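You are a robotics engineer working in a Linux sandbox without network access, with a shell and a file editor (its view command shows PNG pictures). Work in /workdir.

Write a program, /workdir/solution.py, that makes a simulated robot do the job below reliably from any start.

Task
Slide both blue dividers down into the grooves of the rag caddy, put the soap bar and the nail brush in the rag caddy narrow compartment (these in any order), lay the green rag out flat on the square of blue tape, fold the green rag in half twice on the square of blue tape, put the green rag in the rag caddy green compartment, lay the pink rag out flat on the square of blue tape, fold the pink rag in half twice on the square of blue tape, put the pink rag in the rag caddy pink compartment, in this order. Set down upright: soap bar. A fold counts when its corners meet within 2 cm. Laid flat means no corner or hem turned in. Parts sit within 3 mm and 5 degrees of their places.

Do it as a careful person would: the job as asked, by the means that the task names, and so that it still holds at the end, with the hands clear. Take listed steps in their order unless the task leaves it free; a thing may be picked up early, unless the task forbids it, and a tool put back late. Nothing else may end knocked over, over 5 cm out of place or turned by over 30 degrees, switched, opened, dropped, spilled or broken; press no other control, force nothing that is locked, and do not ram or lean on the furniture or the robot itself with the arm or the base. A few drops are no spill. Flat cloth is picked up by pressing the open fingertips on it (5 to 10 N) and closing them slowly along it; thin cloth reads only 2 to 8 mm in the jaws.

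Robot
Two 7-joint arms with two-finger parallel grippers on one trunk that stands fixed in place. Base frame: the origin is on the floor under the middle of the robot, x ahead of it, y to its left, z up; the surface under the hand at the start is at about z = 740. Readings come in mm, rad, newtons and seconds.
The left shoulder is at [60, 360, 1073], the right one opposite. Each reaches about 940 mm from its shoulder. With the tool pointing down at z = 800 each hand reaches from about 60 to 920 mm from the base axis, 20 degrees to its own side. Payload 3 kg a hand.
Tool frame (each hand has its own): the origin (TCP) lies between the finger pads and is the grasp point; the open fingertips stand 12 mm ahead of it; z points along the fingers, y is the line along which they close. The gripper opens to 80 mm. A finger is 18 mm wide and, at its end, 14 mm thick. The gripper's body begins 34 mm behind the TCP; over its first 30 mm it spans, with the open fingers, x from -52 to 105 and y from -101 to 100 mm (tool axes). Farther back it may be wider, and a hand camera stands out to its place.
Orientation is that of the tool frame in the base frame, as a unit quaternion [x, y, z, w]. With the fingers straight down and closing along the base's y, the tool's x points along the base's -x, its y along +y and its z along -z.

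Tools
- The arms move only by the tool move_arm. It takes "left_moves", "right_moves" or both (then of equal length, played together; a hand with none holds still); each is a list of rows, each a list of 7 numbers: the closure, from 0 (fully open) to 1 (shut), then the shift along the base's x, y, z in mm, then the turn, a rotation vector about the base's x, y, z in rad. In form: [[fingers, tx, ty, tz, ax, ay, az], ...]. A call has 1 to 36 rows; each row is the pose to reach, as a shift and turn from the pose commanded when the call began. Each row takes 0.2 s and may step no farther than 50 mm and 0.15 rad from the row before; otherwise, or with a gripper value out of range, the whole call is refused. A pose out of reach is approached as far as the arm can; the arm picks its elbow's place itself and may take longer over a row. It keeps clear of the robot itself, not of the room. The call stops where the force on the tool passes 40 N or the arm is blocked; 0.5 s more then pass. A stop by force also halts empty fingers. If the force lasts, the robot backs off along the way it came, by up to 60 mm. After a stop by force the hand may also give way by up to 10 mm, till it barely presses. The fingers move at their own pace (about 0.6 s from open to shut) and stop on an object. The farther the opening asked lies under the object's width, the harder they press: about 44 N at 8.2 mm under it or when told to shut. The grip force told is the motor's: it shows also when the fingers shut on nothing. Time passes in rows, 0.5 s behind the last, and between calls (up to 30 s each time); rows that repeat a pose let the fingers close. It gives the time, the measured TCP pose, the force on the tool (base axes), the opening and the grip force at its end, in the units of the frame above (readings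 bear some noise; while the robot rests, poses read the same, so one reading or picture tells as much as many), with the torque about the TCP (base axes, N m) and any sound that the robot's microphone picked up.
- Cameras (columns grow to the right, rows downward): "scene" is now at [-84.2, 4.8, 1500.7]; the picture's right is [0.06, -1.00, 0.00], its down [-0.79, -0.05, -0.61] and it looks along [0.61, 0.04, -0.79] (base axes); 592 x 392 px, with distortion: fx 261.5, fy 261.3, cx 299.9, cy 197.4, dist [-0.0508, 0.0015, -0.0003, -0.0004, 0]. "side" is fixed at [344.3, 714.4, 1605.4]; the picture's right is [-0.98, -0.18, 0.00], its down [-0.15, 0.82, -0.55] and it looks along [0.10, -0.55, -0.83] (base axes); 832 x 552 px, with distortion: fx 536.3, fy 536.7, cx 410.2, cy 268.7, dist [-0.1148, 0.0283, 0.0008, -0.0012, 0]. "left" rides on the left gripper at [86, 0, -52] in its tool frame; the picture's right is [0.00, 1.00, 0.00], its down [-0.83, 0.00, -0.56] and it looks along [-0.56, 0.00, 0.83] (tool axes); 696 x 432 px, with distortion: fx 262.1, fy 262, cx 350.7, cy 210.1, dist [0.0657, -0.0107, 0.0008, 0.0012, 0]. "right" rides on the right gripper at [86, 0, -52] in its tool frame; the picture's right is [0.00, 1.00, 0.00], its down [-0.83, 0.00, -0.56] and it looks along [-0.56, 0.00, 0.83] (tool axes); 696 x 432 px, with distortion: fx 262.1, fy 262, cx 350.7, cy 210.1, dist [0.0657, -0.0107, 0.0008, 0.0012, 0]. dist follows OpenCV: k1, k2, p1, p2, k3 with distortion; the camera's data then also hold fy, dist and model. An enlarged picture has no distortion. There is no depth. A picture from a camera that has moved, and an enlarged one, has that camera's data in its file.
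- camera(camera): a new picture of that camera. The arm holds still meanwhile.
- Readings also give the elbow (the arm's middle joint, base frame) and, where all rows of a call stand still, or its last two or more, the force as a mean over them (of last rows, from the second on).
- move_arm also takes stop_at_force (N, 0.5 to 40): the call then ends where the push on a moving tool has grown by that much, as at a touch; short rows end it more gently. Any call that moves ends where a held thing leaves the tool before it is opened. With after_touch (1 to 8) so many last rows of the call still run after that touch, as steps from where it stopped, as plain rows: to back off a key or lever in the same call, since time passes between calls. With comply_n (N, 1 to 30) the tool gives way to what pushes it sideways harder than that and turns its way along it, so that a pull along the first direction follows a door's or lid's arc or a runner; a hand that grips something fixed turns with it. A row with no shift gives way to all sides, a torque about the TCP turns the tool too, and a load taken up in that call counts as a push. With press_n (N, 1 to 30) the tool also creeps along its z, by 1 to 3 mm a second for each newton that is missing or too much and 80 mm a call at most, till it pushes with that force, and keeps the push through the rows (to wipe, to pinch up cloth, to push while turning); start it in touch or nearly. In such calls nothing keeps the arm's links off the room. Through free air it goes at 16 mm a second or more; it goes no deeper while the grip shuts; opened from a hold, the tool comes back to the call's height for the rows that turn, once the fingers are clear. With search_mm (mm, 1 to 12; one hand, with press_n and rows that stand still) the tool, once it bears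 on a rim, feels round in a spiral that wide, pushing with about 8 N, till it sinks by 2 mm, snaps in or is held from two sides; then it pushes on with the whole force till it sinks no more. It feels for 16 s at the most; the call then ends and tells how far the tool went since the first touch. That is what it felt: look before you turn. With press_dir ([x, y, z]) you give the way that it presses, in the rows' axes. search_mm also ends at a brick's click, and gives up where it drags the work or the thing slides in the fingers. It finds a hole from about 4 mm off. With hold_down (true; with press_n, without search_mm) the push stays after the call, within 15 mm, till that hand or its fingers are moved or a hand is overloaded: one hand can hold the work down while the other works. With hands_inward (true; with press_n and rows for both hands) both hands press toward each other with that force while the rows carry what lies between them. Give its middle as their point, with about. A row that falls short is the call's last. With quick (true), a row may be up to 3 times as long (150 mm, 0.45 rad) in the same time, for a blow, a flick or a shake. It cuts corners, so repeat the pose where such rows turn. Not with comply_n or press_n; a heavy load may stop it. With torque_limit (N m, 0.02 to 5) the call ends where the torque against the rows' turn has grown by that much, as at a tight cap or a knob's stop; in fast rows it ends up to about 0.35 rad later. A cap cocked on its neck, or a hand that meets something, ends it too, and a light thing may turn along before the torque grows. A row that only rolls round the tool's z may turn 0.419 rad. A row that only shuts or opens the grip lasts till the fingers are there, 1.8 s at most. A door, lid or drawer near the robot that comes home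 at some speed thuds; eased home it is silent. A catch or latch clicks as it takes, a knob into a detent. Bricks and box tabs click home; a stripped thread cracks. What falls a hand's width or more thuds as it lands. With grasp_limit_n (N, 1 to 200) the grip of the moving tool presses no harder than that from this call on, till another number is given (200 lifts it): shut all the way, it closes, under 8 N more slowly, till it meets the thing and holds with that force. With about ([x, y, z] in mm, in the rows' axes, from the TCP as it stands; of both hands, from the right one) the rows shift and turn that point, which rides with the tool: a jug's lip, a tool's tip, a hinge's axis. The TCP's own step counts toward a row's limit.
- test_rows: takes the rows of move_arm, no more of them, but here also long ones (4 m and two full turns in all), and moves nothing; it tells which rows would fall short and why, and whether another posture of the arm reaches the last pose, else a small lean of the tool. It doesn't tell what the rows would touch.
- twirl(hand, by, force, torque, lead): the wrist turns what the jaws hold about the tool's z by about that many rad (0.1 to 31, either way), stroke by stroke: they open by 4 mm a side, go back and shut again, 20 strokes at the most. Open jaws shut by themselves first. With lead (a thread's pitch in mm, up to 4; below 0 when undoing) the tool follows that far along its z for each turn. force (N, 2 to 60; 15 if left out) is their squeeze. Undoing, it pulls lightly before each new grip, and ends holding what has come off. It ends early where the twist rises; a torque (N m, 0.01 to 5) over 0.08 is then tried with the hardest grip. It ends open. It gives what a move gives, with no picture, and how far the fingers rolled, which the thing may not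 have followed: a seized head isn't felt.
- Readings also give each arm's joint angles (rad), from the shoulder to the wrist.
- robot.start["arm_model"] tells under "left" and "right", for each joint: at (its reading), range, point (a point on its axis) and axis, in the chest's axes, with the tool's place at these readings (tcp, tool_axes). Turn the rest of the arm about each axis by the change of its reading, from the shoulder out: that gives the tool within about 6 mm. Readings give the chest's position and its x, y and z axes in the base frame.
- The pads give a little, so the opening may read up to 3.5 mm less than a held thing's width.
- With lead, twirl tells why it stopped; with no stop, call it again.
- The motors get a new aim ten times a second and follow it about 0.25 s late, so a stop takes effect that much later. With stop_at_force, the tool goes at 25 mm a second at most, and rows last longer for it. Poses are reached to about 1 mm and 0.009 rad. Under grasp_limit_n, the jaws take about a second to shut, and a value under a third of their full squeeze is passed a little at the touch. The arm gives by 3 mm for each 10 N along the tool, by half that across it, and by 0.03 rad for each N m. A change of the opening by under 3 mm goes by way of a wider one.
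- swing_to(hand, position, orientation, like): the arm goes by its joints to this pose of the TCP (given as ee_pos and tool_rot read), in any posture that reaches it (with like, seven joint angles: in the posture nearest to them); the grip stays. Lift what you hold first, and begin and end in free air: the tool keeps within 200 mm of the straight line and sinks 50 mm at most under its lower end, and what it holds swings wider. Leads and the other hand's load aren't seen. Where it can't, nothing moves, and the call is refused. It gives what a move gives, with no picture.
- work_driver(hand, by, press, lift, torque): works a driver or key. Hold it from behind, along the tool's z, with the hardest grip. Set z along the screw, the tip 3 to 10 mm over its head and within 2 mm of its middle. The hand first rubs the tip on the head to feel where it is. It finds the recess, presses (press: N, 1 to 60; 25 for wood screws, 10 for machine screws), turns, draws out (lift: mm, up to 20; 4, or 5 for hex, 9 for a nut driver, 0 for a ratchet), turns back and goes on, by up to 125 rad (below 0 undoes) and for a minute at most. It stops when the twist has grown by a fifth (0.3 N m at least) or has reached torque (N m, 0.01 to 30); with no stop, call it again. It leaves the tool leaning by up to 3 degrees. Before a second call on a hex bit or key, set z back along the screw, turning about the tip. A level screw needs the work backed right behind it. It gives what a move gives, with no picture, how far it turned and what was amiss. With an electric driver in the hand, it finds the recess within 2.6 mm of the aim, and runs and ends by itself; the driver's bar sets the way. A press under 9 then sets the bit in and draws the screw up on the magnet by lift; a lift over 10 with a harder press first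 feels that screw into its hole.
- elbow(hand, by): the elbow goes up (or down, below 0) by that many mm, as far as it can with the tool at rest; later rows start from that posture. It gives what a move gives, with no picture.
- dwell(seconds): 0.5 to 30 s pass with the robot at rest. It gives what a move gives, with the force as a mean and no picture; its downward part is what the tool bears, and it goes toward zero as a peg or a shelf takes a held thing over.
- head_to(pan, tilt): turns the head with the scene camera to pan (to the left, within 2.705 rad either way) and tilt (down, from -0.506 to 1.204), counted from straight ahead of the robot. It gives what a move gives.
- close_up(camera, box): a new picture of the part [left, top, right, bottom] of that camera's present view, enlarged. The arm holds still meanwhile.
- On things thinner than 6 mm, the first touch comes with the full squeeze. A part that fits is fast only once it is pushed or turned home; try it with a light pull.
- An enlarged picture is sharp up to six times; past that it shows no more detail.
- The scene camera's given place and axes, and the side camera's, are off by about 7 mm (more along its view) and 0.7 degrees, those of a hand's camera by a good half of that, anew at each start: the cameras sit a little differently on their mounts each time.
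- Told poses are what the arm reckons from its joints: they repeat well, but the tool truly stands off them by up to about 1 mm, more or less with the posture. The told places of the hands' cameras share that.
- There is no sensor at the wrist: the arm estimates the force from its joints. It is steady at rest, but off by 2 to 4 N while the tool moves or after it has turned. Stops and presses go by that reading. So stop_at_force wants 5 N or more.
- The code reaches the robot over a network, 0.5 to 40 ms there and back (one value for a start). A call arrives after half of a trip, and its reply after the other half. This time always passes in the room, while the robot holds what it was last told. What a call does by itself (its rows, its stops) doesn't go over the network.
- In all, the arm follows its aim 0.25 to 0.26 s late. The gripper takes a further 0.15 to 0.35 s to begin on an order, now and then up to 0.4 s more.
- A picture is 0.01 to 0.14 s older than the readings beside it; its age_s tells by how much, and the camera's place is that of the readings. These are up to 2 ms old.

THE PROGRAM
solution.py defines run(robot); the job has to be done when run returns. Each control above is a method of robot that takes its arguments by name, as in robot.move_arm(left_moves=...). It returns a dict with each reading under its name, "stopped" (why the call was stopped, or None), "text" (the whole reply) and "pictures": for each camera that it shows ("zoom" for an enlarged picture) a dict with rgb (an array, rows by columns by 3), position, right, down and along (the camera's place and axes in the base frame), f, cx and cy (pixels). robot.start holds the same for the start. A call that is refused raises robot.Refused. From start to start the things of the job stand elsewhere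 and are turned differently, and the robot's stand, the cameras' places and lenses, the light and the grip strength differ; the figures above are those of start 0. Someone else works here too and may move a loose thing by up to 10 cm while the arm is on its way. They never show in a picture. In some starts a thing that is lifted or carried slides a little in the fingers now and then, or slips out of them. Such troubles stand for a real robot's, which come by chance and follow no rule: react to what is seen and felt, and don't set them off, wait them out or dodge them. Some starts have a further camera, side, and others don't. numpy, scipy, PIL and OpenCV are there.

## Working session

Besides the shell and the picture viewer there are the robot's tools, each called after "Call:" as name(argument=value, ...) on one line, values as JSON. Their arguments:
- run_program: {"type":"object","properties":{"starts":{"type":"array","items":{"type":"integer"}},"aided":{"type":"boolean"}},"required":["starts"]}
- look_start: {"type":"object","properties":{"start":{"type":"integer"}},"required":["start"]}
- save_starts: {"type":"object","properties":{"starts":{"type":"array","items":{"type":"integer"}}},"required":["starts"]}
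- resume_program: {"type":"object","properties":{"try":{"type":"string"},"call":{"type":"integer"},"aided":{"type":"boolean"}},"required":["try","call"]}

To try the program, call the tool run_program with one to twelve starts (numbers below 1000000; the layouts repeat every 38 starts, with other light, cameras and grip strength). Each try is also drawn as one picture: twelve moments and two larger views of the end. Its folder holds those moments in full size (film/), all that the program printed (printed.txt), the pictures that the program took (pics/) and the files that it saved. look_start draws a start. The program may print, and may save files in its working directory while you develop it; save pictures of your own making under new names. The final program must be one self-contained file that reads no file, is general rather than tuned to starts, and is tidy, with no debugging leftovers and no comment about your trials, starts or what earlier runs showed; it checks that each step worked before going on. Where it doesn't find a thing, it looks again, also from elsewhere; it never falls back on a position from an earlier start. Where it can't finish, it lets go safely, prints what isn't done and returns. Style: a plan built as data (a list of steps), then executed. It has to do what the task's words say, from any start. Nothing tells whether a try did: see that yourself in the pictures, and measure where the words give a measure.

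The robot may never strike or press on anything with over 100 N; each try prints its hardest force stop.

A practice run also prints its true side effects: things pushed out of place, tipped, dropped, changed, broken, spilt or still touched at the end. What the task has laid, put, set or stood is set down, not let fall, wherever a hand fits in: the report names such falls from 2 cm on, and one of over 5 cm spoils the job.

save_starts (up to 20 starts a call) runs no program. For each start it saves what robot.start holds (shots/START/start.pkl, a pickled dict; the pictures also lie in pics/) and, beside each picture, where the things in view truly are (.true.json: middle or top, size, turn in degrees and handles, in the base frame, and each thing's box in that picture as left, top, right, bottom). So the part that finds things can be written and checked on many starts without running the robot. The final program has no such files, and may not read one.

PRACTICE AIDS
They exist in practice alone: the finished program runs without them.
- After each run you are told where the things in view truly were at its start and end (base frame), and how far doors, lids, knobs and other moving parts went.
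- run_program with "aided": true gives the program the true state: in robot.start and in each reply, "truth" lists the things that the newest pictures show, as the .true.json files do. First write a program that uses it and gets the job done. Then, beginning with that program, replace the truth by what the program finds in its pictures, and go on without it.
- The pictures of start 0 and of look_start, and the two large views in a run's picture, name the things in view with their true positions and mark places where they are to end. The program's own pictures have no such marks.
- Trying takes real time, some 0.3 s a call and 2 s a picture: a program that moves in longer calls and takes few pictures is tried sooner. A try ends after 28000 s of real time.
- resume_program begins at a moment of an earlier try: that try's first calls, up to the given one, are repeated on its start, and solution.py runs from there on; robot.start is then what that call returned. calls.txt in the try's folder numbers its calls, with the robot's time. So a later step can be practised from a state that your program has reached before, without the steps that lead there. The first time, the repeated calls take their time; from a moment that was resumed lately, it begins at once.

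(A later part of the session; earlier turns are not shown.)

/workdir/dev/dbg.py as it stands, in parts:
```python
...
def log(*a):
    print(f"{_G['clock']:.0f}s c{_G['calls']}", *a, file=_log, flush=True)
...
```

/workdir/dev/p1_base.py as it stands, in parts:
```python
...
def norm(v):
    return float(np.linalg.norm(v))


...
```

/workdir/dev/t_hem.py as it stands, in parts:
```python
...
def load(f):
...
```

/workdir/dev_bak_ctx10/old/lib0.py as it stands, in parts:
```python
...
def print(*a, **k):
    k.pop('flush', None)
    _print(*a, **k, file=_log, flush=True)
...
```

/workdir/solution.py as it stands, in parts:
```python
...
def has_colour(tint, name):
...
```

```bash
cd /workdir/runs; python3 - <<'E'
import glob,re,numpy as np,ast
np.set_printoptions(precision=1,suppress=True,linewidth=200)
for run in ('112','113','116'):
    R=[];H=[];P=[];F=[]
    for d in sorted(glob.glob(run+'_*')):
        for l in open(d+'/log.txt'):
            if 'FOLD1' in l: f=np.array(ast.literal_eval(re.search(r'corners (\[\[.*\]\])',l)[1]),float)
            m=re.search(r'   (pinched|hung|laid) (\[\[.*\]\])',l)
            if not m: continue
            c=np.array(ast.literal_eval(m[2]),float)
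            if m[1]=='pinched':
                p=c
                # match to F1: f rows: right-bottom, right-top, left-bottom, left-top
                lo=[0,1] if np.linalg.norm((p[0]-p[1])[:2]-(f[2]-f[3])[:2])<np.linalg.norm((p[1]-p[0])[:2]-(f[2]-f[3])[:2]) else [1,0]
                ro=[2,3] if np.linalg.norm((p[2]-p[3])[:2]-(f[0]-f[1])[:2])<np.linalg.norm((p[3]-p[2])[:2]-(f[0]-f[1])[:2]) else [3,2]
                o=[lo[1],lo[0],ro[0],ro[1]]
            if m[1]=='hung': h=c
            if m[1]=='laid':
                c=c[o]; R.append(np.r_[c[:,0]-c[:,0].mean(),c[:,1]-c[:,1].mean(),np.linalg.norm(c[:,None]-c[None],axis=2).max()]); H.append(h[o][:,2]); F.append([f[3,0]-f[2,0],f[1,0]-f[0,0],f[3,1]-f[2,1],f[0,1]-f[1,1]])
    R=np.array(R);print(run,len(R),'x(bo bi ti to) y(...) median',np.median(R,0),'iqr',np.subtract(*np.percentile(R,(75,25),axis=0)),'hung z',np.median(H,0),'F1',np.median(F,0))
    if run!='116': print(np.c_[R,F][np.argsort(R[:,-1])].round())
E
```

```text
112 25 x(bo bi ti to) y(...) median [ 1.2 -5.8 -3.   5.   8.2 -0.5 -6.5 -2.8 23.2] iqr [ 5.2  7.5  7.2  6.8  7.   4.   5.5  6.5 15.8] hung z [21. 20. 22. 32.] F1 [7. 7. 1. 0.]
[[  5.   1.  -3.  -2.   3.   0.   0.  -3.  10.   5.  10.   3.  -2.]
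 [  2.  -5.  -1.   3.   5.   1.  -4.  -3.  13.   8.   7.   2.  -2.]
 [  0.  -6.   2.   3.   8.   1.  -3.  -5.  14.   6.   9.   1.  -1.]
 [  1.  -5.  -3.   6.   8.   1.  -6.  -4.  15.   8.   5.  -1.   1.]
 [  2.  -1.  -3.   2.   8.   2.  -6.  -5.  15.   5.   4.  -1.   1.]
 [  4.  -8.  -0.   4.  10.  -2.  -6.  -0.  17.   8.   8.   2.  -4.]
 [ -8.   6.  -3.   5.   1.   4.  -5.   1.  17.  -8.   8.  -3.  -4.]
 [  0.  -4.  -6.   9.   0.  -4.  -5.   8.  20.   5.   5.   1.   0.]
 [  3.  -0.  -5.   3.  12.   2.  -6.  -8.  20.   8.  10.  -4.   2.]
 [ -2. -11.   3.   9.  10.   4.  -8.  -6.  22.   9.   9.   1.  -3.]
 [  0. -10.  12.  -3.   4.  -0.   4.  -8.  22.   7. -22.   6.   8.]
 [  1.  -7.  -5.  10.  11.  -2. -11.   2.  23.  12.   6.  -9.   3.]
 [  7.  -8.  -6.   7.  10.  -2. -10.   2.  23.   7.  10.   3.  -3.]
 [  0. -10.   6.   4.   7.  -2.  -7.   1.  24.   6.  -2.  -3. -10.]
 [ -0.  -8.   2.   8.   4.  -4.  -8.   8.  24.   7.   4.   3.  -8.]
 [ 12.   5. -13.  -4.   8.   0.  -7.  -1.  29.   6.   8.   2.  -4.]
 [  3.  -4.  -9.  11.  15.  -5. -13.   4.  31.   4.   7.  -8.   1.]
 [-10.  10.  -2.   2. -10.  15.  -3.  -3.  31.  -9.   5.   3.   0.]
 [ -4.  -8.  -6.  18.   5.  -5. -10.  11.  33.   6.   5.  -3.   1.]
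 [ -4.   1.  14. -12.  -6.   2.  12.  -8.  33.  -6. -12.   2.   2.]
 [  6. -18.  -3.  16.  16.  -2. -14.  -2.  34.  10.   7.  -4.   0.]
 [ -3. -15.  -1.  19.  15.  -2. -14.   0.  34.   3.   6.  -8.   4.]
 [ 11.  -8. -10.   8.  19.  -2. -10.  -6.  36.  10.   8.   4.   0.]
 [ 19.  -1. -10.  -8.  17.  -6.  -6.  -4.  37.   7.   9.   2.  -4.]
 [-11. -28.  14.  26.  20.   4. -18.  -6.  55.  10.   4.  -6.  -1.]]
113 9 x(bo bi ti to) y(...) median [ 1.8 -0.2 -3.2  5.8  5.8  0.  -7.2 -1.  26.6] iqr [ 8.  10.5  6.5  9.   9.   4.8  5.   7.2  9. ] hung z [20. 20. 20. 30.] F1 [ 7.  7.  0. -2.]
[[ -0.  -7.   2.   6.   5.   1.  -5.  -1.  13.   7.   8.   0.  -3.]
 [  2.  -5.  -3.   7.  12.  -2.  -6.  -4.  20.  10.   7.  -3.   2.]
 [  5.   3.  -9.   0.   3.  -6.  -7.  11.  21.   7.   4.  -5.   1.]
 [ 10.  -0. -11.   2.   6.   0.  -9.   3.  26.  11.  10.   2.  -4.]
 [ -1. -15.   4.  11.   6.  -1.  -7.   3.  27.   9.  10.   2.  -3.]
 [ -2.   6.   5.  -9.   4.  10.  -0. -12.  27.  -7.  -5.   0.   3.]
 [  7. -12.  -5.   9.  16.  -2. -12.  -2.  30.  10.   9.   2.  -4.]
 [-18.   4.   1.  13.  -2.  14. -12.   2.  31.  -8.   5.   0.  -2.]
 [  8.   1.  -5.  -5.  30.   3. -25.  -9.  57.   0. -26. -12.  10.]]
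116 14 x(bo bi ti to) y(...) median [-0.4 -4.   0.1  5.   5.  -7.2 -6.   6.4 24.8] iqr [ 4.8  4.6  8.1  4.9  7.4  7.9 11.2  5.8  9.7] hung z [26.  22.5 27.  40. ] F1 [ 4.  1. -2. -4.]
```

```bash
cd /workdir/dev; cat > t_gate.py <<'E'
import sys,glob,pickle,cv2,numpy as np,os,importlib.util,types
os.chdir('/tmp')
sp=importlib.util.spec_from_file_location('s','/workdir/solution.py'); s=importlib.util.module_from_spec(sp); sp.loader.exec_module(s)
from scipy import ndimage
rows=[]
for run in sys.argv[1:]:
  for d in sorted(glob.glob(f'/workdir/runs/{run}_*')):
    last=None
    for f in sorted(glob.glob(d+'/d*_pack.pkl'),key=lambda f:int(f.split('/d')[-1].split('_')[0])):
        p=pickle.load(open(f,'rb')); c=np.array(p['truth']['own_corners'])
        if last is not None and np.abs(c-last).max()<3: continue
        last=c
        m=s.has_colour(p['tint'].astype(float),p['colour']); l,n=ndimage.label(ndimage.binary_opening(m)); m=l==1+np.argmax(np.bincount(l.ravel())[1:])
        st=np.linalg.norm(p['tint'][...,:2].astype(float),axis=-1)>0.22; m=ndimage.binary_fill_holes(ndimage.binary_closing(m|(st&(ndimage.distance_transform_edt(~m)*p['step']<10)),iterations=2))
        pts=(np.argwhere(m)*p['step']+p['low']).astype(np.float32)
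        r=cv2.minAreaRect(pts); box=cv2.boxPoints(r); k=np.argmax(box@(1,-1)); corner=box[k]
        a,b=box[(k+1)%4]-corner,box[k-1]-corner
        if abs(a[0])<abs(b[0]): a,b=b,a
        X,Y=np.linalg.norm(a),np.linalg.norm(b); u=(pts-corner)@a/X; v=(pts-corner)@b/Y
        miss=lambda L:(L*L-((u<L)&(v<L)).sum()*p['step']**2)
        notch=(u+v).min()
        sp3=np.linalg.norm(c[:,None]-c[None],axis=2).max(); sp2=np.linalg.norm((c[:,None]-c[None])[...,:2],axis=2).max()
        rows.append((sp3,sp2,X,Y,len(pts)*p['step']**2/X/Y,notch,miss(35),np.hypot(X,Y),int(run),int(d.split('start')[1])))
R=np.array(sorted(rows)); np.set_printoptions(precision=2,suppress=True,linewidth=200,threshold=9999); np.save('/tmp/gate.npy',R)
for r in R[R[:,0]<36]: print('%.0f %.0f | X%.0f Y%.0f f%.3f n%.1f m%.0f d%.0f | %d %d'%tuple(r))
G=R[R[:,0]<45]
for name,F in (('XY',G[:,[2,3]]),('XYf',G[:,[2,3,4]]),('XYn',G[:,[2,3,5]]),('XYfn',G[:,[2,3,4,5]]),('all',G[:,2:7])):
    A=np.c_[F,np.ones(len(F))]; w=np.linalg.lstsq(A,G[:,0],rcond=None)[0]; print(name,w,np.std(A@w-G[:,0]))
E
python3 t_gate.py 112 113 116
```

```text
9 9 | X135 Y138 f0.977 n5.8 m64 d193 | 116 77
10 9 | X139 Y138 f0.947 n10.4 m148 d196 | 112 91
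13 9 | X138 Y144 f0.918 n10.5 m294 d199 | 112 82
13 13 | X141 Y140 f0.953 n12.6 m243 d198 | 113 77
14 13 | X140 Y143 f0.936 n12.7 m326 d200 | 112 87
15 15 | X142 Y144 f0.929 n14.1 m316 d202 | 112 82
15 15 | X137 Y141 f0.965 n6.4 m119 d197 | 112 79
17 16 | X141 Y145 f0.925 n16.9 m333 d202 | 112 79
17 14 | X136 Y140 f0.963 n9.9 m185 d196 | 112 94
17 17 | X137 Y142 f0.959 n11.4 m120 d197 | 116 88
18 17 | X138 Y149 f0.900 n4.1 m28 d203 | 113 86
18 18 | X137 Y147 f0.947 n10.7 m108 d201 | 116 85
18 18 | X137 Y150 f0.884 n13.5 m215 d203 | 113 95
19 16 | X139 Y139 f0.967 n9.8 m79 d197 | 116 80
20 20 | X140 Y146 f0.922 n16.1 m355 d203 | 113 82
20 20 | X138 Y147 f0.941 n14.1 m198 d201 | 116 91
20 19 | X139 Y145 f0.945 n12.2 m155 d201 | 116 76
20 20 | X141 Y139 f0.953 n16.1 m162 d198 | 112 80
20 19 | X141 Y142 f0.951 n7.8 m212 d200 | 112 77
20 20 | X141 Y148 f0.907 n9.5 m108 d204 | 113 79
20 19 | X141 Y138 f0.944 n7.9 m98 d197 | 113 86
21 20 | X142 Y150 f0.876 n10.7 m225 d207 | 113 79
21 21 | X147 Y155 f0.843 n11.2 m223 d213 | 112 95
22 22 | X146 Y161 f0.856 n11.7 m256 d217 | 112 95
22 22 | X147 Y149 f0.899 n14.5 m363 d209 | 112 95
22 22 | X146 Y144 f0.921 n17.0 m280 d205 | 112 87
23 23 | X143 Y148 f0.918 n19.0 m277 d205 | 112 94
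23 22 | X145 Y151 f0.879 n17.5 m351 d209 | 113 86
23 23 | X140 Y147 f0.936 n17.4 m275 d202 | 112 89
23 23 | X142 Y156 f0.890 n16.1 m222 d211 | 113 77
23 21 | X140 Y147 f0.911 n8.7 m154 d203 | 113 79
24 18 | X145 Y146 f0.900 n17.5 m410 d206 | 112 76
24 23 | X140 Y142 f0.946 n14.7 m227 d199 | 113 86
24 24 | X145 Y142 f0.927 n14.7 m199 d203 | 112 87
24 23 | X150 Y148 f0.895 n13.1 m331 d210 | 113 79
24 24 | X146 Y147 f0.881 n13.5 m202 d207 | 113 79
24 20 | X144 Y143 f0.929 n13.3 m138 d203 | 112 80
25 24 | X144 Y141 f0.935 n16.4 m185 d201 | 116 76
25 25 | X138 Y150 f0.929 n16.3 m250 d203 | 116 89
25 24 | X136 Y146 f0.966 n14.7 m197 d200 | 116 87
26 25 | X141 Y153 f0.882 n15.9 m254 d208 | 113 86
26 25 | X143 Y152 f0.884 n14.4 m186 d208 | 113 86
26 26 | X139 Y160 f0.870 n13.6 m202 d212 | 113 94
26 26 | X147 Y155 f0.885 n24.1 m441 d214 | 113 77
26 26 | X141 Y143 f0.950 n11.2 m131 d200 | 116 91
26 26 | X145 Y157 f0.890 n24.0 m496 d214 | 113 82
26 26 | X140 Y150 f0.932 n19.6 m308 d205 | 112 91
26 26 | X139 Y146 f0.940 n19.8 m244 d201 | 113 86
26 26 | X143 Y159 f0.882 n17.0 m328 d214 | 113 94
26 26 | X141 Y148 f0.902 n18.8 m255 d204 | 113 77
27 26 | X141 Y142 f0.934 n15.0 m226 d200 | 113 78
27 27 | X140 Y146 f0.941 n20.8 m349 d202 | 113 95
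27 26 | X141 Y145 f0.931 n17.5 m262 d202 | 113 86
28 27 | X147 Y148 f0.908 n12.4 m266 d209 | 113 79
28 28 | X143 Y156 f0.897 n14.6 m271 d212 | 113 94
28 28 | X145 Y157 f0.841 n23.8 m538 d214 | 113 82
29 29 | X139 Y148 f0.919 n17.5 m222 d204 | 113 77
29 29 | X150 Y139 f0.909 n16.9 m217 d205 | 112 77
30 30 | X138 Y149 f0.944 n17.5 m253 d203 | 116 85
30 30 | X144 Y147 f0.922 n20.2 m364 d206 | 113 91
30 30 | X139 Y158 f0.861 n15.9 m203 d211 | 113 77
30 30 | X139 Y146 f0.935 n16.1 m199 d202 | 113 78
30 30 | X140 Y148 f0.920 n18.7 m260 d204 | 113 77
31 30 | X139 Y150 f0.945 n19.0 m280 d204 | 112 91
31 31 | X138 Y150 f0.903 n19.6 m371 d204 | 113 95
31 30 | X137 Y147 f0.932 n16.0 m195 d200 | 113 77
31 31 | X139 Y153 f0.910 n11.7 m253 d206 | 113 91
31 31 | X151 Y146 f0.885 n17.4 m284 d210 | 113 94
31 31 | X140 Y142 f0.936 n13.0 m196 d199 | 112 92
32 32 | X140 Y158 f0.881 n14.7 m158 d211 | 113 77
32 32 | X139 Y152 f0.909 n13.1 m256 d206 | 113 91
32 32 | X140 Y159 f0.885 n11.1 m219 d211 | 113 82
32 32 | X137 Y148 f0.949 n13.0 m162 d202 | 113 94
33 33 | X149 Y148 f0.893 n15.6 m212 d210 | 113 94
33 32 | X144 Y141 f0.933 n20.2 m297 d202 | 112 95
33 32 | X144 Y141 f0.943 n21.5 m310 d202 | 112 95
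34 34 | X155 Y146 f0.885 n11.9 m172 d213 | 112 91
34 33 | X138 Y150 f0.933 n18.1 m263 d204 | 113 94
34 34 | X152 Y151 f0.876 n21.0 m382 d214 | 112 89
34 34 | X155 Y146 f0.873 n22.3 m391 d212 | 112 91
34 34 | X137 Y147 f0.949 n12.8 m218 d201 | 112 76
36 35 | X137 Y169 f0.852 n14.8 m335 d218 | 113 94
36 36 | X141 Y149 f0.925 n17.7 m431 d205 | 112 76
XY [   0.61    0.51 -134.95] 6.123572214911362
XYf [  0.53   0.45 -19.91 -96.34] 6.106099502435494
XYn [  0.34   0.41   0.55 -91.7 ] 5.730488282344399
XYfn [  0.26   0.35 -19.93   0.55 -53.06] 5.71178343058861
all [  0.29   0.37 -24.28   0.7   -0.01 -56.04] 5.691544154194358
```

```bash
cd /workdir/dev; cat tr2.py | head -40; python3 tr2.py 116 | cut -c1-1100
```

```text
import sys,re,glob
for d in sorted(glob.glob(f'/workdir/runs/{sys.argv[1]}_start*'),key=lambda d:int(d.split('start')[1])):
    out=''
    if len(sys.argv)>2 and d.split('start')[1] not in sys.argv[2:]: continue
    for l in open(d+'/log.txt'):
        c=l.split()[1] if l[0].isdigit() else ''
        if '=====' in l:
            if 'rag' in l and 'find' not in l: out+='\n  ['+l.split()[0]+' '+l.split('===== ')[1].strip().replace('the ','').replace('rag ','')[:24]+']'
        elif m:=re.search(r'OUTLINE area (\S+) corners (\d+) .* hems (\d+) flat (\w)',l): out+=f' |{c} {float(m[1])*100:.0f}c{m[2]}h{m[3]}'
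        elif m:=re.search(r'SCAN length (\d+)',l): out+=f' L{m[1]}'
        elif m:=re.search(r'TOOK \w+ w (\S+).*corners at \[(.*)\]',l): out+=' t'+('('+','.join(m[2].split()[:3])+')' if float(m[1])>.9 else 'X')
        elif m:=re.search(r'relay sense (\S+)',l): out+=' R'+m[1]
        elif m:=re.search(r'diagonals (\S+) (\S+) measures \[(.*?)\]',l): v=[float(x) for x in m[3].split()]; out+=f' d{float(m[1]):.0f}/{float(m[2]):.0f}u{max(v):.1f}@{v.index(max(v))}'
        elif 'STOP' in l: out+=f' STOP{c}'
        elif 'DROPPED' in l: out+=f' DROP{c}'
        elif 'SETBACK' in l: out+=f' SETBACK{c}'
        elif m:=re.search(r'FOLD1 miss (\[.*?\]) (\[.*?\])',l): out+=' F1'+re.sub(r'\s+',' ',m[1]+m[2])
        elif m:=re.search(r'(FOLD2|STOWED) \w+ spread (\S+)',l): out+=f' {m[1]}{c}={m[2]}'
        elif m:=re.search(r'(strip|pack) box (.*)',l): out+=f' box({m[2]})'
        elif 'TROUBLE' in l or 'Traceback' in l: out+=' TROUBLE'
    print('##',d.split('/')[-1],out)
## 116_start76 
  [57s lay green out flat] |c61 26c4h0 L283 t(36,48,130) L322 t(60,74,84) |c122 62c4h1 R-1 |c136 99c4h4 d367/378u2.1@5 |c142 100c4h4 d373/376u0.5@5
  [252s fold green in half] box(136.4 269.6 0.506)
  [279s fold green in half again] F1[-2.1 5. 8. ][-1.1 4. 5. ] FOLD2c200=20.0 box(138.3 144.9 fill 0.949)
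  [349s put green in its compart] FOLD2c207=20.0 box(138.3 145.0 fill 0.948) STOWEDc222=20.2 SETBACKc222
  [390s lay green out flat] STOPc254 |c267 28c3h0 L324 t(19,93,116) L327 t(84,88,118) |c328 69c2h2 R-1 |c342 100c4h4 d373/374u1.0@0
  [580s fold green in half] box(135.4 270.0 0.498)
  [606s fold green in half again] F1[5.8 6.2 6. ][ 4.1 -2.9 6. ] FOLD2c401=24.7 box(140.5 143.2 fill 0.942)
  [679s put green in its compart] FOLD2c408=24.7 box(139.8 143.4 fill 0.944) STOWEDc423=19.3 SETBACKc423
  [724s lay green out flat] STOPc455 STOPc486 |c499 27c2h0 L242 t(22,59,181)
## 116_start77 
  [56s lay green out flat] |c60 24c2h0 L294 t(26,142,149) L329 t(64,84,104) |c121 69c2h2 R-1 |c136 90c4h4 R1 |c151 98c4h4 |c157 99c4h4 d370/373u0.9@4
  [285s fold green in half] box(133.5 268.0 0.49)
  [312s fold green in half again] F1[-0.1 4. 2. ][1. 0. 5.] FOLD2c211=9.1 box(134.9 137.2 fill 0.983)
  [376s put green in its compart] FOLD2c219=9.1 box(135.2 136.8 fill 0.983) STOWEDc234=25.7
  [416s lay pink out flat] |c239 34c3h0 L370 t(67,87,118) |c274 70c3h2 R-1 |c290 95c4h4 d366/377u2.1@1 |c296 97c4h4 d374/377u1.8@1 |c302 98c4h4 d376/376u1.8@1 |c308 99c4h4 d375/378u1.6@1 |c314 100c4h4 d377/377u0.5@0
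  [573s fold pink in half] box(131.7 271.0 0.496)
  [605s fold pink in half again] F1[3. 1. 7.][ 7. -2. 1.] STOPc339 FOLD2c357=40.9 box(147.7 152.4 fill 0.883)
  [668s put pink in its compartm] FOLD2c365=40.9 box(147.7 152.5 fill 0.883) STOWEDc380=51.1
## 116_start80 
  [64s lay green out flat] |c48 29c4h1 L288 t(22,106,147) L342 t(55,74,114) |c109 68c3h3 R-1 |c124 95c3h4 d362/376u2.5@5 |c130 100c4h4 d374/380u1.1@5 |c137 100c4h4 d375/381u1.0@0
  [235s fold green in half] box(139.8 269.0 0.512)
  [263s fold green in half again] F1[1. 5. 7.][-1. 1. 1.] FOLD2c178=18.7 box(138.6 139.3 fill 0.966)
  [319s put green in its compart] FOLD2c185=18.7 box(138.6 139.9 fill 0.962) STOWEDc201=25.9
  [355s lay pink out flat] |c206 42c3h0 L332 t(27,85,112) L331 t(88,114,139) |c266 37c3h0 L178 t(12,17,54) L231 t(22,68,208) L317 t(63,77,86) |c352 45c2h2 L222 t(22,112,180) L348 tX L349 t(72,96,104) |c438 39c2h1 L196 t(25,125,149) L310 t(22,106,106)
## 116_start81 
  [60s lay green out flat] |c60 24c3h0 L287 t(20,76,113) L334 tX L337 t(79,87,113) |c144 60c3h2 R-1 |c158 98c4h4 d364/377u2.4@5 STOPc161 |c165 98c4h4 d364/378u2.5@5 STOPc168 |c172 97c4h4 d364/377u2.4@5 |c178 100c4h4 d373/378u0.8@5
  [316s fold green in half] box(131.3 269.9 0.49)
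  [344s fold green in half again] F1[ 1. -4. 1.][ 4. -4. 3.] FOLD2c230=63.8 box(145.4 172.5 fill 0.782) SETBACKc231
  [418s lay green out flat] |c241 27c3h0 L179 t(16,23,56) L258 t(76,79,243) L247 t(105,106,112) L243 t(110,112,117) L265 tX L265 tX DROPc392 |c407 30c3h0 L275 t(26,28,159) L252 tX L251 t(23,77,224) L341 t(75,133,147)
## 116_start83 
  [61s lay green out flat] |c60 26c4h0 DROPc72 |c84 26c2h0 L302 t(33,54,141) L319 t(30,79,116) L324 t(59,67,111) |c169 40c2h2 L203 t(31,48,157) L322 t(89,89,123) |c229 63c3h2 R-1 |c244 97c3h2 d343/373u6.5@2 |c250 96c3h3 d353/364u6.2@2 |c256 89c4h2 d338/364u6.7@2 STOPc258 STOPc259 STOPc260 |c263 89c4h2 d340/363u6.6@2 STOPc266 |c269 89c4h2 d340/363u6.6@2 STOPc272 |c275 89c4h2 d341/364u6.6@2 |c282 95c4h3 d359/365u5.8@2 |c288 94c3h3 d356/360u6.0@2 R1 |c303 96c3h2 |c309 97c3h2 d346/368u6.6@2 |c317 88c3h2 d338/355u7.4@2 |c323 95c3h3 d351/363u5.9@2 |c329 91c3h2 d351/351u7.0@2 |c337 88c3h2 d339/357u6.8@2 |c343 94c3h3 d353/363u5.7@2 STOPc346 STOPc347 |c349 95c3h3 d355/363u5.5@2 L312 t(33,116,120) L317 t(21,94,188) L323 t(66,85,97) |c434 58c2h1 R-1 |c451 94c3h4 d369/371u1.8@2 R1
## 116_start85 
  [57s lay green out flat] |c60 26c3h0 L264 t(36,81,170) L330 t(59,77,114) |c121 71c3h2 R-1 |c135 98c4h4 d361/376u2.7@5 |c141 101c4h4 d374/375u0.6@2
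  [257s fold green in half] box(138.0 269.0 0.504)
  [298s fold green in half again] F1[-0.1 4. 2. ][-13. -0.2 12. ] STOPc168 FOLD2c183=29.5 box(137.1 149.0 fill 0.949)
  [348s put green in its compart] FOLD2c191=29.5 box(137.1 149.3 fill 0.946) STOWEDc206=19.0
  [389s lay pink out flat] |c211 34c3h0 L290 t(18,93,101) STOPc238 DROPc238 |c255 34c1h0 L314 t(24,79,139) L327 t(62,81,96) |c315 64c5h1 R-1 |c330 97c4h4 d370/375u2.8@1 STOPc333 |c336 98c4h4 d373/376u2.3@1 STOPc338 STOPc339 STOPc341 |c344 100c4h4 d376/378u0.8@1
  [642s fold pink in half] box(142.9 282.7 0.524) F1[-33. -15. 3.][ 1. -17. 2.] SETBACKc359
  [672s lay pink out flat] |c369 52c3h2 R-1 |c383 60c4h2 R1 |c397 95c4h4 R-1 |c411 99c4h4 d370/371u1.3@2 |c417 100c4h4 d370/375u1.0@2
  [785s fold pink in half] box(137.0 269.0 0.5)
  [813s fold pink in half again] F1[4.1 6. 5. ][-5. 3. 1.] FOLD2c456=18.4 box(136.6 146.9 fill 0.949)
  [870s put pink in its compartm]
## 116_start86 
  [66s lay green out flat] |c61 28c3h0 L281 t(18,67,157) L330 t(58,69,74) |c123 62c1h2 R-1 |c138 99c4h4 d373/378u1.0@0
  [244s fold green in half] box(136.4 272.0 0.491)
  [273s fold green in half again] F1[-0.2 -6. 3. ][ 6.7 -10.2 0. ] FOLD2c196=36.7 box(112.6 153.9 fill 0.827)
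  [342s put green in its compart] FOLD2c203=36.7 box(112.4 154.2 fill 0.826) STOWEDc218=86.4 SETBACKc218
  [389s lay green out flat] |c229 12c0h0 STOPc235 STOPc239 STOPc243 DROPc244 |c255 12c0h0 STOPc264 STOPc268 DROPc269 |c280 12c1h0 STOPc292 DROPc293 |c304 12c0h0 STOPc313 STOPc317 STOPc318 DROPc319 |c330 12c0h0 STOPc339 STOPc343 STOPc344 DROPc345 |c356 12c0h0 STOPc362 STOPc366 DROPc370 |c381 12c1h0 STOPc387 STOPc394 STOPc395 DROPc396 |c407 12c2h0 STOPc413 STOPc417 STOPc421 DROPc422 |c433 12c1h0 STOPc439 STOPc443 STOPc447 DROPc448 |c459 12c0h0 STOPc468 DROPc472 |c483 12c1h0 STOPc489 STOPc493 STOPc497 DROPc498 |c509 12c2h0 STOPc518 DROPc522 |c533 12c0h0 STOPc539 STOPc542 STOPc547 DROPc548 |c559 12c0h0 STOPc568
## 116_start87 
  [59s lay green out flat] |c60 30c3h0 L266 t(30,45,158) L326 t(63,111,149) |c123 58c1h0 L233 t(43,105,134) L303 t(22,119,167) L337 t(60,64,110) |c210 66c1h2 R-1 |c224 95c3h4 R1 |c238 99c4h4 |c244 100c4h4 d369/377u1.4@5 STOPc247 |c251 100c4h4 d369/377u1.4@5 |c258 100c4h4 d373/376u0.5@0
  [478s fold green in half] box(135.6 271.1 0.503)
  [510s fold green in half again] F1[-1.1 -6. 2. ][ 6.9 -4.1 1. ] STOPc282 FOLD2c298=25.3 box(136.2 146.3 fill 0.964)
  [558s put green in its compart] FOLD2c305=25.3 box(136.0 145.7 fill 0.966) STOWEDc320=30.4
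  [594s lay pink out flat] |c326 36c4h0 L310 t(27,94,161) L330 t(67,69,72) |c387 60c2h1 R-1 STOPc392 |c402 93c2h2 R1 |c417 95c2h4 |c423 97c3h4 d354/373u3.4@5 |c429 88c4h4 d337/382u8.2@5 |c436 95c4h4 d362/379u3.1@5 |c442 97c4h4 d372/374u1.0@3
  [846s fold pink in half]
## 116_start88 
  [57s lay green out flat] |c60 25c3h0 L290 tX L293 t(23,62,165) L336 t(51,78,86) |c143 58c3h2 R-1 |c159 97c4h4 d360/376u2.9@5 |c165 100c4h4 d376/376u0.6@0
  [275s fold green in half] box(137.9 269.4 0.515)
  [304s fold green in half again] F1[-2. -1. 2.][ 3. -4. 2.] FOLD2c222=17.2 box(136.8 141.3 fill 0.965)
  [373s put green in its compart] FOLD2c229=17.2 box(136.7 141.7 fill 0.963) STOWEDc244=14.8
  [406s lay pink out flat] |c250 33c0h0 L282 t(15,109,125) L304 t(28,101,153) L313 t(59,81,85) |c339 53c3h2 L300 t(43,98,125) L309 t(24,51,159) L327 t(76,81,91) |c425 56c3h4 L272 t(18,58,131) L318 t(23,92,164) L328 t(69,75,101) |c511 73c2h2 R-1
## 116_start89 
  [58s lay green out flat] |c49 24c4h0 STOPc52 L270 t(20,91,172) L327 t(73,75,127) |c112 68c3h2 R-1 |c126 78c4h3 R1 STOPc129 |c141 98c4h4 |c148 99c4h4 d373/374u0.6@0
  [258s fold green in half] box(134.0 269.0 0.494)
  [290s fold green in half again] F1[ 5. -2.1 3. ][ 5. -1.1 2. ] FOLD2c196=25.0 box(137.3 148.6 fill 0.936)
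  [358s put green in its compart] FOLD2c204=25.0 box(136.9 149.9 fill 0.933) STOWEDc219=34.7 SETBACKc219
  [406s lay green out flat] STOPc251 |c264 28c2h0 L176 t(24,33,98) L239 t(72,80,243) L244 t(71,80,114) L242 t(70,71,87) L210 t(98,107,108) L242 t(23,24,138) DROPc421 |c436 22c1h0 L195 t(80,80,181) L246 t(23,52,159) L340 t(67,94,111)
## 116_start90 
  [62s lay green out flat] |c61 26c3h0 L308 t(26,52,167) L318 t(18,74,113) L328 t(66,70,110) |c149 67c2h2 R-1 |c164 98c3h5 d364/368u1.9@2 |c170 99c4h4 d363/375u2.2@5 |c176 97c4h4 d364/371u1.9@2 |c182 99c4h4 d365/374u1.9@2 |c188 97c4h4 d365/371u1.9@2 |c195 99c4h4 d368/374u1.6@2 |c201 98c4h4 d367/370u2.1@2 |c207 99c4h4 d367/375u1.7@2 R1 |c224 96c3h4 |c230 98c4h4 d367/373u1.3@2 |c237 96c4h4 d364/371u1.8@2 |c243 99c4h4 d366/375u1.6@2 |c249 97c4h4 d367/369u2.0@2 |c255 99c4h4 d366/374u1.6@2 |c262 97c4h4 d367/370u2.0@2 |c268 99c4h4 d367/375u1.8@2 L307 t(25,115,118) L329 t(59,67,94) |c328 48c3h2 R-1 |c344 98c4h4 d364/370u2.0@2 |c350 100c4h4 d369/376u1.5@2 |c356 97c4h4 d368/371u2.2@2 |c362 99c4h4 d369/374u1.6@2 |c368 97c4h4 d369/370u1.9@2 |c375 99c4h4 d368/376u1.5@2 |c381 97c4h4 d368/372u2.1@2 |c388 99c4h4 d369/375u1.5@2 R1 STOPc392 DROPc392 |c404 97c4h4 d361/371u2.5@2 |c410 97c4h4 d366/371u2.1@2 |c416 99c4h4 d369/376u1.6@2 |c422 97c4h4 d368/371u1.8@2 |c429 99c4h4 d369/374u1.5@2
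  [828s fold green in half] box(136.3 268.1 0.51)
  [860s fold green in half again] F1[0.8 9. 3. ][ 2. -3. 3.]
## 116_start91 
  [59s lay green out flat] |c61 25c3h0 L305 t(27,56,147) L328 t(83,87,92) |c122 60c3h1 R-1 |c136 95c4h4 d360/379u3.5@5 |c142 100c4h4 d376/377u0.5@0
  [255s fold green in half] box(135.5 269.1 0.49)
  [286s fold green in half again] F1[3. 5. 5.][ 6. -1. 8.] FOLD2c183=26.1 box(140.6 142.4 fill 0.951)
  [344s put green in its compart] FOLD2c190=26.1 box(140.4 141.9 fill 0.956) STOWEDc205=31.6
  [378s lay pink out flat] |c211 37c3h0 L319 t(22,96,115) L337 t(75,91,97) |c273 66c2h2 R-1 |c287 95c4h4 d365/381u2.9@5 R1 |c301 100c4h4 |c307 100c4h4 d370/378u1.4@5 |c313 100c4h4 d374/379u0.9@0
  [606s fold pink in half] box(136.6 271.9 0.507)
  [634s fold pink in half again] F1[5. 5. 4.][ 6. -5. 0.] FOLD2c370=19.8 box(137.4 146.4 fill 0.945)
  [705s put pink in its compartm] FOLD2c377=19.8 box(137.3 146.4 fill 0.948) STOWEDc392=19.3
```

```bash
cd /workdir/runs; sed -n '/STOWED/,$p' 116_start86/log.txt | grep -v strays | cut -c1-170 | head -32; cd ../dev; python3 - <<'E'
import glob,cv2,numpy as np,pickle
ims=[]
for s in (76,89,86):
    f=sorted(glob.glob(f'../runs/116_start{s}/k*_stowed.pkl'))[0]; ims.append(pickle.load(open(f,'rb'))[0]['rgb'][...,::-1])
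f=sorted(glob.glob('../runs/116_start86/d*_pick.jpg'))[-1]; ims.append(cv2.resize(cv2.imread(f),(696,432)))
cv2.imwrite('/tmp/m.png',np.vstack([np.hstack(ims[:2]),np.hstack(ims[2:])]))
E
grep -n "def locate" -A32 p5_slide.py p3_fit.py p4_cal.py | cut -d- -f3- | head -60
```

```text
377s c218 STOWED green spread 86.4 [[108, 15, 1], [123, 43, 3], [117, 39, 5], [39, 26, 7]] top 805.0 open 0.17
377s c218    on the walls 162
377s c218 SETBACK stow 80.0 23.7
389s c222 ===== lay the green rag out flat
389s c224 survey score 0.77 doubt 1.31 rag caddy (51, 81, 1.08) [-0.4 -0.5  0.3] [-5.4  1.2 -1. ]
389s c225 survey score 0.78 doubt 0.90 divider board (265, 273, 0.3) [-0.3 -0.1 -0.3] [-16.4   4.2   1. ]
389s c227 survey score 0.77 doubt 1.34 rag caddy (58, 87, 1.13) [-0.3 -0.5  0.3] [-5.4 -3.8 -1. ]
389s c229       TRUE green [[581, 353, 743], [574, 350, 745], [563, 327, 741], [495, 346, 747]] sides [8, 26, 71, 86] open 0.17 top 805.0
389s c229 OUTLINE area 0.124 corners 0 err [] hems 0 flat False
399s c231 pressed | l p[592.3 376.2 752.6] y26.7 F[-2.3  4.   0.2] w40.0
400s c232 pinched | l p[592.3 376.2 752.5] y26.6 F[-2.2  3.8 -0.8] w0.0
405s c234 pressed | l p[592.1 375.4 752.1] y26.7 F[-2.8  2.8  0.8] w45.5
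406s c235    STOP in row 1 (left hand): the force on the tool passed its limit at 40 
407s c236 pinched | l p[592.1 375.1 752.2] y26.6 F[-2.3  2.  -2.7] w0.0
411s c238 pressed | l p[591.2 379.2 752.2] y26.7 F[-3.   3.4 -1.2] w47.6
412s c239    STOP in row 1 (left hand): the force on the tool passed its limit at 40 
413s c240 pinched | l p[591.4 379.2 752.2] y26.7 F[-2.8  4.1 -3.2] w0.0
417s c242 pressed | l p[593.5 373.8 752.2] y26.6 F[-5.2  1.6  4.6] w50.1
418s c243    STOP in row 1 (left hand): the force on the tool passed its limit at 40 
420s c244 pinched | l p[593.4 373.9 752.4] y26.6 F[-3.2  2.9 -2.7] w0.0
420s c244 DROPPED 0.0 39.8
424s c249 survey score 0.77 doubt 1.31 rag caddy (55, 88, 1.16) [-0.3 -0.5  0.3] [-5.4 -3.8 -1. ]
424s c253 survey score 0.77 doubt 1.30 rag caddy (56, 84, 1.06) [-0.3 -0.5  0.3] [-5.4 -3.8 -1. ]
424s c254 survey score 0.79 doubt 0.91 divider board (265, 271, 0.31) [-0.3 -0.1 -0.3] [-16.4   4.2   1. ]
424s c255       TRUE green [[581, 353, 743], [574, 350, 745], [564, 327, 741], [495, 346, 747]] sides [8, 25, 72, 86] open 0.17 top 805.0
424s c255 OUTLINE area 0.124 corners 0 err [] hems 0 flat False
435s c257 pressed | l p[592.7 376.  752.5] y27.3 F[-2.6  2.2 -2.6] w40.0
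436s c258 pinched | l p[592.7 376.1 752.5] y27.3 F[-2.6  1.9 -2.6] w0.0
440s c260 pressed | l p[592.8 376.1 752.1] y27.4 F[-2.9  2.5  0.4] w46.2
441s c261 pinched | l p[592.6 375.3 752.2] y27.3 F[-2.   1.1 -0.1] w0.0
445s c263 pressed | l p[591.4 379.1 752.1] y27.4 F[-3.4  4.6  0.9] w47.8
446s c264    STOP in row 1 (left hand): the force on the tool passed its limit at 40 
p5_slide.py:172:def locate(job, thing, hand):
    for _ in range(3):
        if inspect(job, thing, hand):
            return
        survey(job, thing)
    raise Trouble(f"the {thing.name} cannot be made out")


# ---------------------------------------------------------------- sliding the caddy and the board


def poses_between(start, goal, step):
    count = math.ceil((norm(goal[:2] - start[:2]) + 200 * abs(goal[2] - start[2])) / step)
    return np.linspace(start, goal, max(count, 1) + 1)


def obstacles(job, thing):
    other = job.board if thing is job.caddy else job.caddy
    return [other.footprint()] + list(job.rags.values())


def find_hold(job, thing, start, goal, far):
    """A hand, a handle and the hand's first yaw with which the thing slides straight from start to goal."""
    poses = poses_between(start, goal, 25.0)
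    others = obstacles(job, thing)
    for other in others:
        least = min(10.0, *(clearance(thing.footprint(p), other) - 1 for p in (start, goal)))
        if any(clearance(thing.footprint(p), other) < least for p in poses):
            return None
    holds = []
    for hand, (rank, handle) in itertools.product(HANDS, enumerate(thing.handles)):
        own, across, _, gap, _ = handle
        spots = [to_world(p, vec(*own)) for p in poses]
```

View /tmp/m.png

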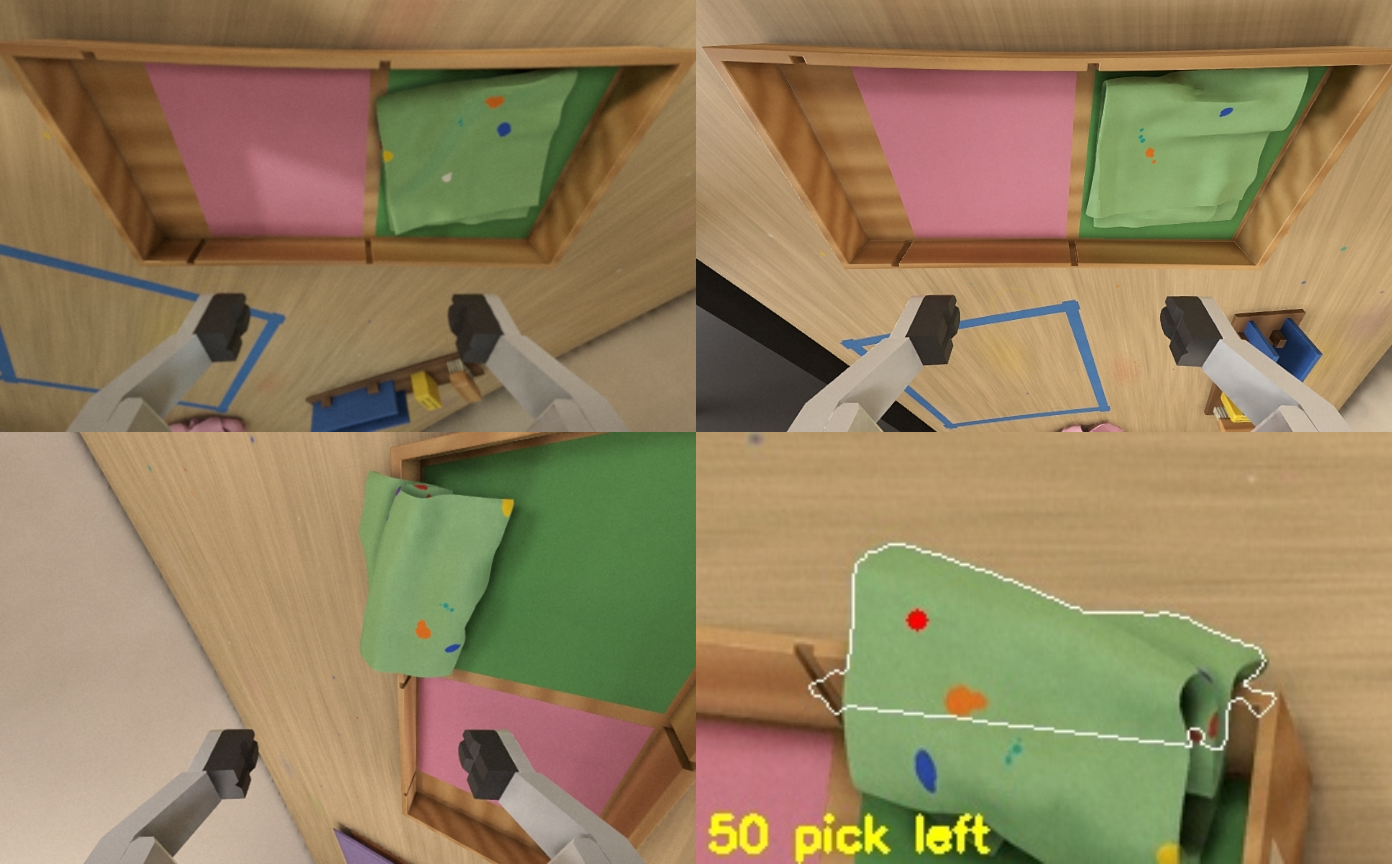

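```bash
cd /workdir/runs; grep -E "TRUE|OUTLINE" 116_start90/log.txt | sed -n '5,14p;60,70p' | cut -c1-170; python3 - <<'E'
import glob,cv2,numpy as np
srt=lambda p:sorted(glob.glob(p),key=lambda f:int(f.split('/d')[-1].split('_')[0]))
a=srt('116_start90/d*_outline.jpg'); b=srt('116_start83/d*_outline.jpg')
ims=[cv2.resize(cv2.imread(f),(400,400)) for f in (a[3],a[4],a[5],a[-1],b[4],b[5],b[11],b[13])]
cv2.imwrite('/tmp/m.png',np.vstack([np.hstack(ims[:4]),np.hstack(ims[4:])]))
E
grep -n -E "^(RIM|FLOOR|DIVIDER|GROOVES|MATS|CADDY_OUTER|TOUCH|TIP|NARROW)\b|^def lattice|^def clearance|^def rectangle" -A0 ../dev/p*.py; grep -n "class Job" -A40 ../dev/p*.py | cut -d- -f3- | head -50
```

```text
294s c164       TRUE green [[406, 107, 741], [406, -160, 741], [664, -154, 741], [668, 96, 742]] sides [267, 258, 250, 262] open 0.97 top 753.0
294s c164 OUTLINE area 0.980 corners 3 err [[0, 1], [-2, 1], [0, 0]] hems 5 flat True
307s c170       TRUE green [[408, 105, 741], [403, -163, 741], [662, -155, 741], [672, 98, 742]] sides [268, 259, 253, 264] open 0.98 top 752.0
307s c170 OUTLINE area 0.993 corners 4 err [[0, 0], [-7, -4], [-1, 1], [0, 1]] hems 4 flat True
320s c176       TRUE green [[408, 108, 741], [409, -160, 741], [668, -160, 741], [671, 94, 742]] sides [268, 259, 254, 263] open 0.97 top 750.0
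320s c176 OUTLINE area 0.967 corners 4 err [[-1, 1], [-7, -1], [-2, 0], [-1, 0]] hems 4 flat True
333s c182       TRUE green [[409, 105, 741], [405, -164, 741], [667, -158, 741], [674, 96, 742]] sides [269, 262, 254, 265] open 1.0 top 749.0
333s c182 OUTLINE area 0.992 corners 4 err [[0, 0], [-10, -3], [-1, 1], [-1, 1]] hems 4 flat True
346s c188       TRUE green [[410, 106, 741], [410, -162, 741], [670, -162, 741], [673, 92, 742]] sides [268, 260, 254, 263] open 0.97 top 750.0
346s c188 OUTLINE area 0.970 corners 4 err [[0, 0], [-8, -3], [-2, 0], [-2, 0]] hems 4 flat True
801s c416 OUTLINE area 0.989 corners 4 err [[-2, -1], [-9, -5], [0, 2], [-2, 1]] hems 4 flat True
814s c422       TRUE green [[431, 112, 741], [412, -154, 745], [670, -174, 741], [694, 79, 741]] sides [267, 259, 254, 265] open 0.97 top 751.0
814s c422 OUTLINE area 0.972 corners 4 err [[-2, -1], [-8, -3], [-1, 2], [-1, 1]] hems 4 flat True
828s c429       TRUE green [[432, 110, 741], [408, -156, 745], [670, -173, 743], [696, 81, 742]] sides [267, 263, 255, 266] open 0.99 top 750.0
828s c429 OUTLINE area 0.989 corners 4 err [[-1, -1], [-9, -4], [-2, 2], [-1, 1]] hems 4 flat True
../dev/p1_base.py:20:TIP = 12.0
../dev/p1_base.py:21:TOUCH = TABLE + TIP
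--
../dev/p1_base.py:109:def rectangle(half_x, half_y, centre=(0.0, 0.0)):
--
../dev/p1_base.py:117:def lattice(*axes):
--
../dev/p1_base.py:133:def clearance(a, b):
--
../dev/p3_fit.py:152:FLOOR, RIM = 6.0, 40.0
../dev/p3_fit.py:153:CADDY_OUTER, CADDY_INNER = (90.0, 200.0), (83.0, 193.0)
../dev/p3_fit.py:154:MATS = {"green": -109.9, "pink": 63.5}
../dev/p3_fit.py:155:GROOVES = (-23.2, 150.2)
../dev/p3_fit.py:156:NARROW = 173.2
--
../dev/p3_fit.py:164:DIVIDER, SOAP, BRUSH = vec(86.5, 3, 23), vec(13, 26, 18), vec(13, 32, 18)
../dev/p5_slide.py:54:class Job:
    def __init__(self, robot):
        self.rig = Rig(robot)
        self.square = None
        self.caddy = Loose("rag caddy", CADDY_OUTER, caddy_model, RIM + 2,
                           [((x, y), QUARTER, RIM + 1, 26, 7) for y in (20, -110) for x in (-86.5, 86.5)])
        self.board = Loose("divider board", PLATE[:2], board_model, POST_TOP,
                           [((x, 0), 0.0, POST_TOP + 2, 80, 66) for x in POSTS])
        self.dividers = [Part("divider", DIVIDER, "blue", rack, vec(-16, 0, 10), 26.0) for rack in RACKS]
        self.soap = Part("soap bar", SOAP, "yellow", SOAP_STAND, vec(0, 0, 8), 80.0)
        self.brush = Part("nail brush", BRUSH, "tan", BRUSH_STAND, vec(0, 0, 8), 80.0)
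        for part in self.dividers + [self.soap, self.brush]:
            self.board.add(part, part.stand)
        self.rags = {}
        self.outline = None
        self.chance = np.random.default_rng(0)

    def bench(self):
        """Opposite corners of the part of the table that is searched and used."""
        return self.square[:2] + (-205, -490), self.square[:2] + (545, 830)

    def station(self):
        """Where on the square a rag is laid: off its middle, away from the right shoulder and the other rag."""
        return self.square[:2] + (np.clip(450 - self.square[0], 0, 22), 14)

    def work_area(self):
        """The part of the table that the rags and the hands sweep while a rag is flattened and folded."""
        low, high = self.square[:2] + (-200, -190), vec(725, self.square[1] + 245)
        return rectangle(*(high - low) / 2, (low + high) / 2)


def find_square(job):
    """Finds the tape, and learns from it how the cameras sit."""
    rig = job.rig
    for pan in (None, 0.0, 0.3, -0.3):
        if pan is not None:
            rig.park()
            rig.call("head_to", pan=pan, tilt=0.9)
            rig.look("scene")
        score, rough = match_pose(rig.wide["scene"], TAPE_LAYERS, np.radians(np.arange(-44, 46, 2)),
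                                  vec(100, -600), vec(1000, 600), 4.0)
```

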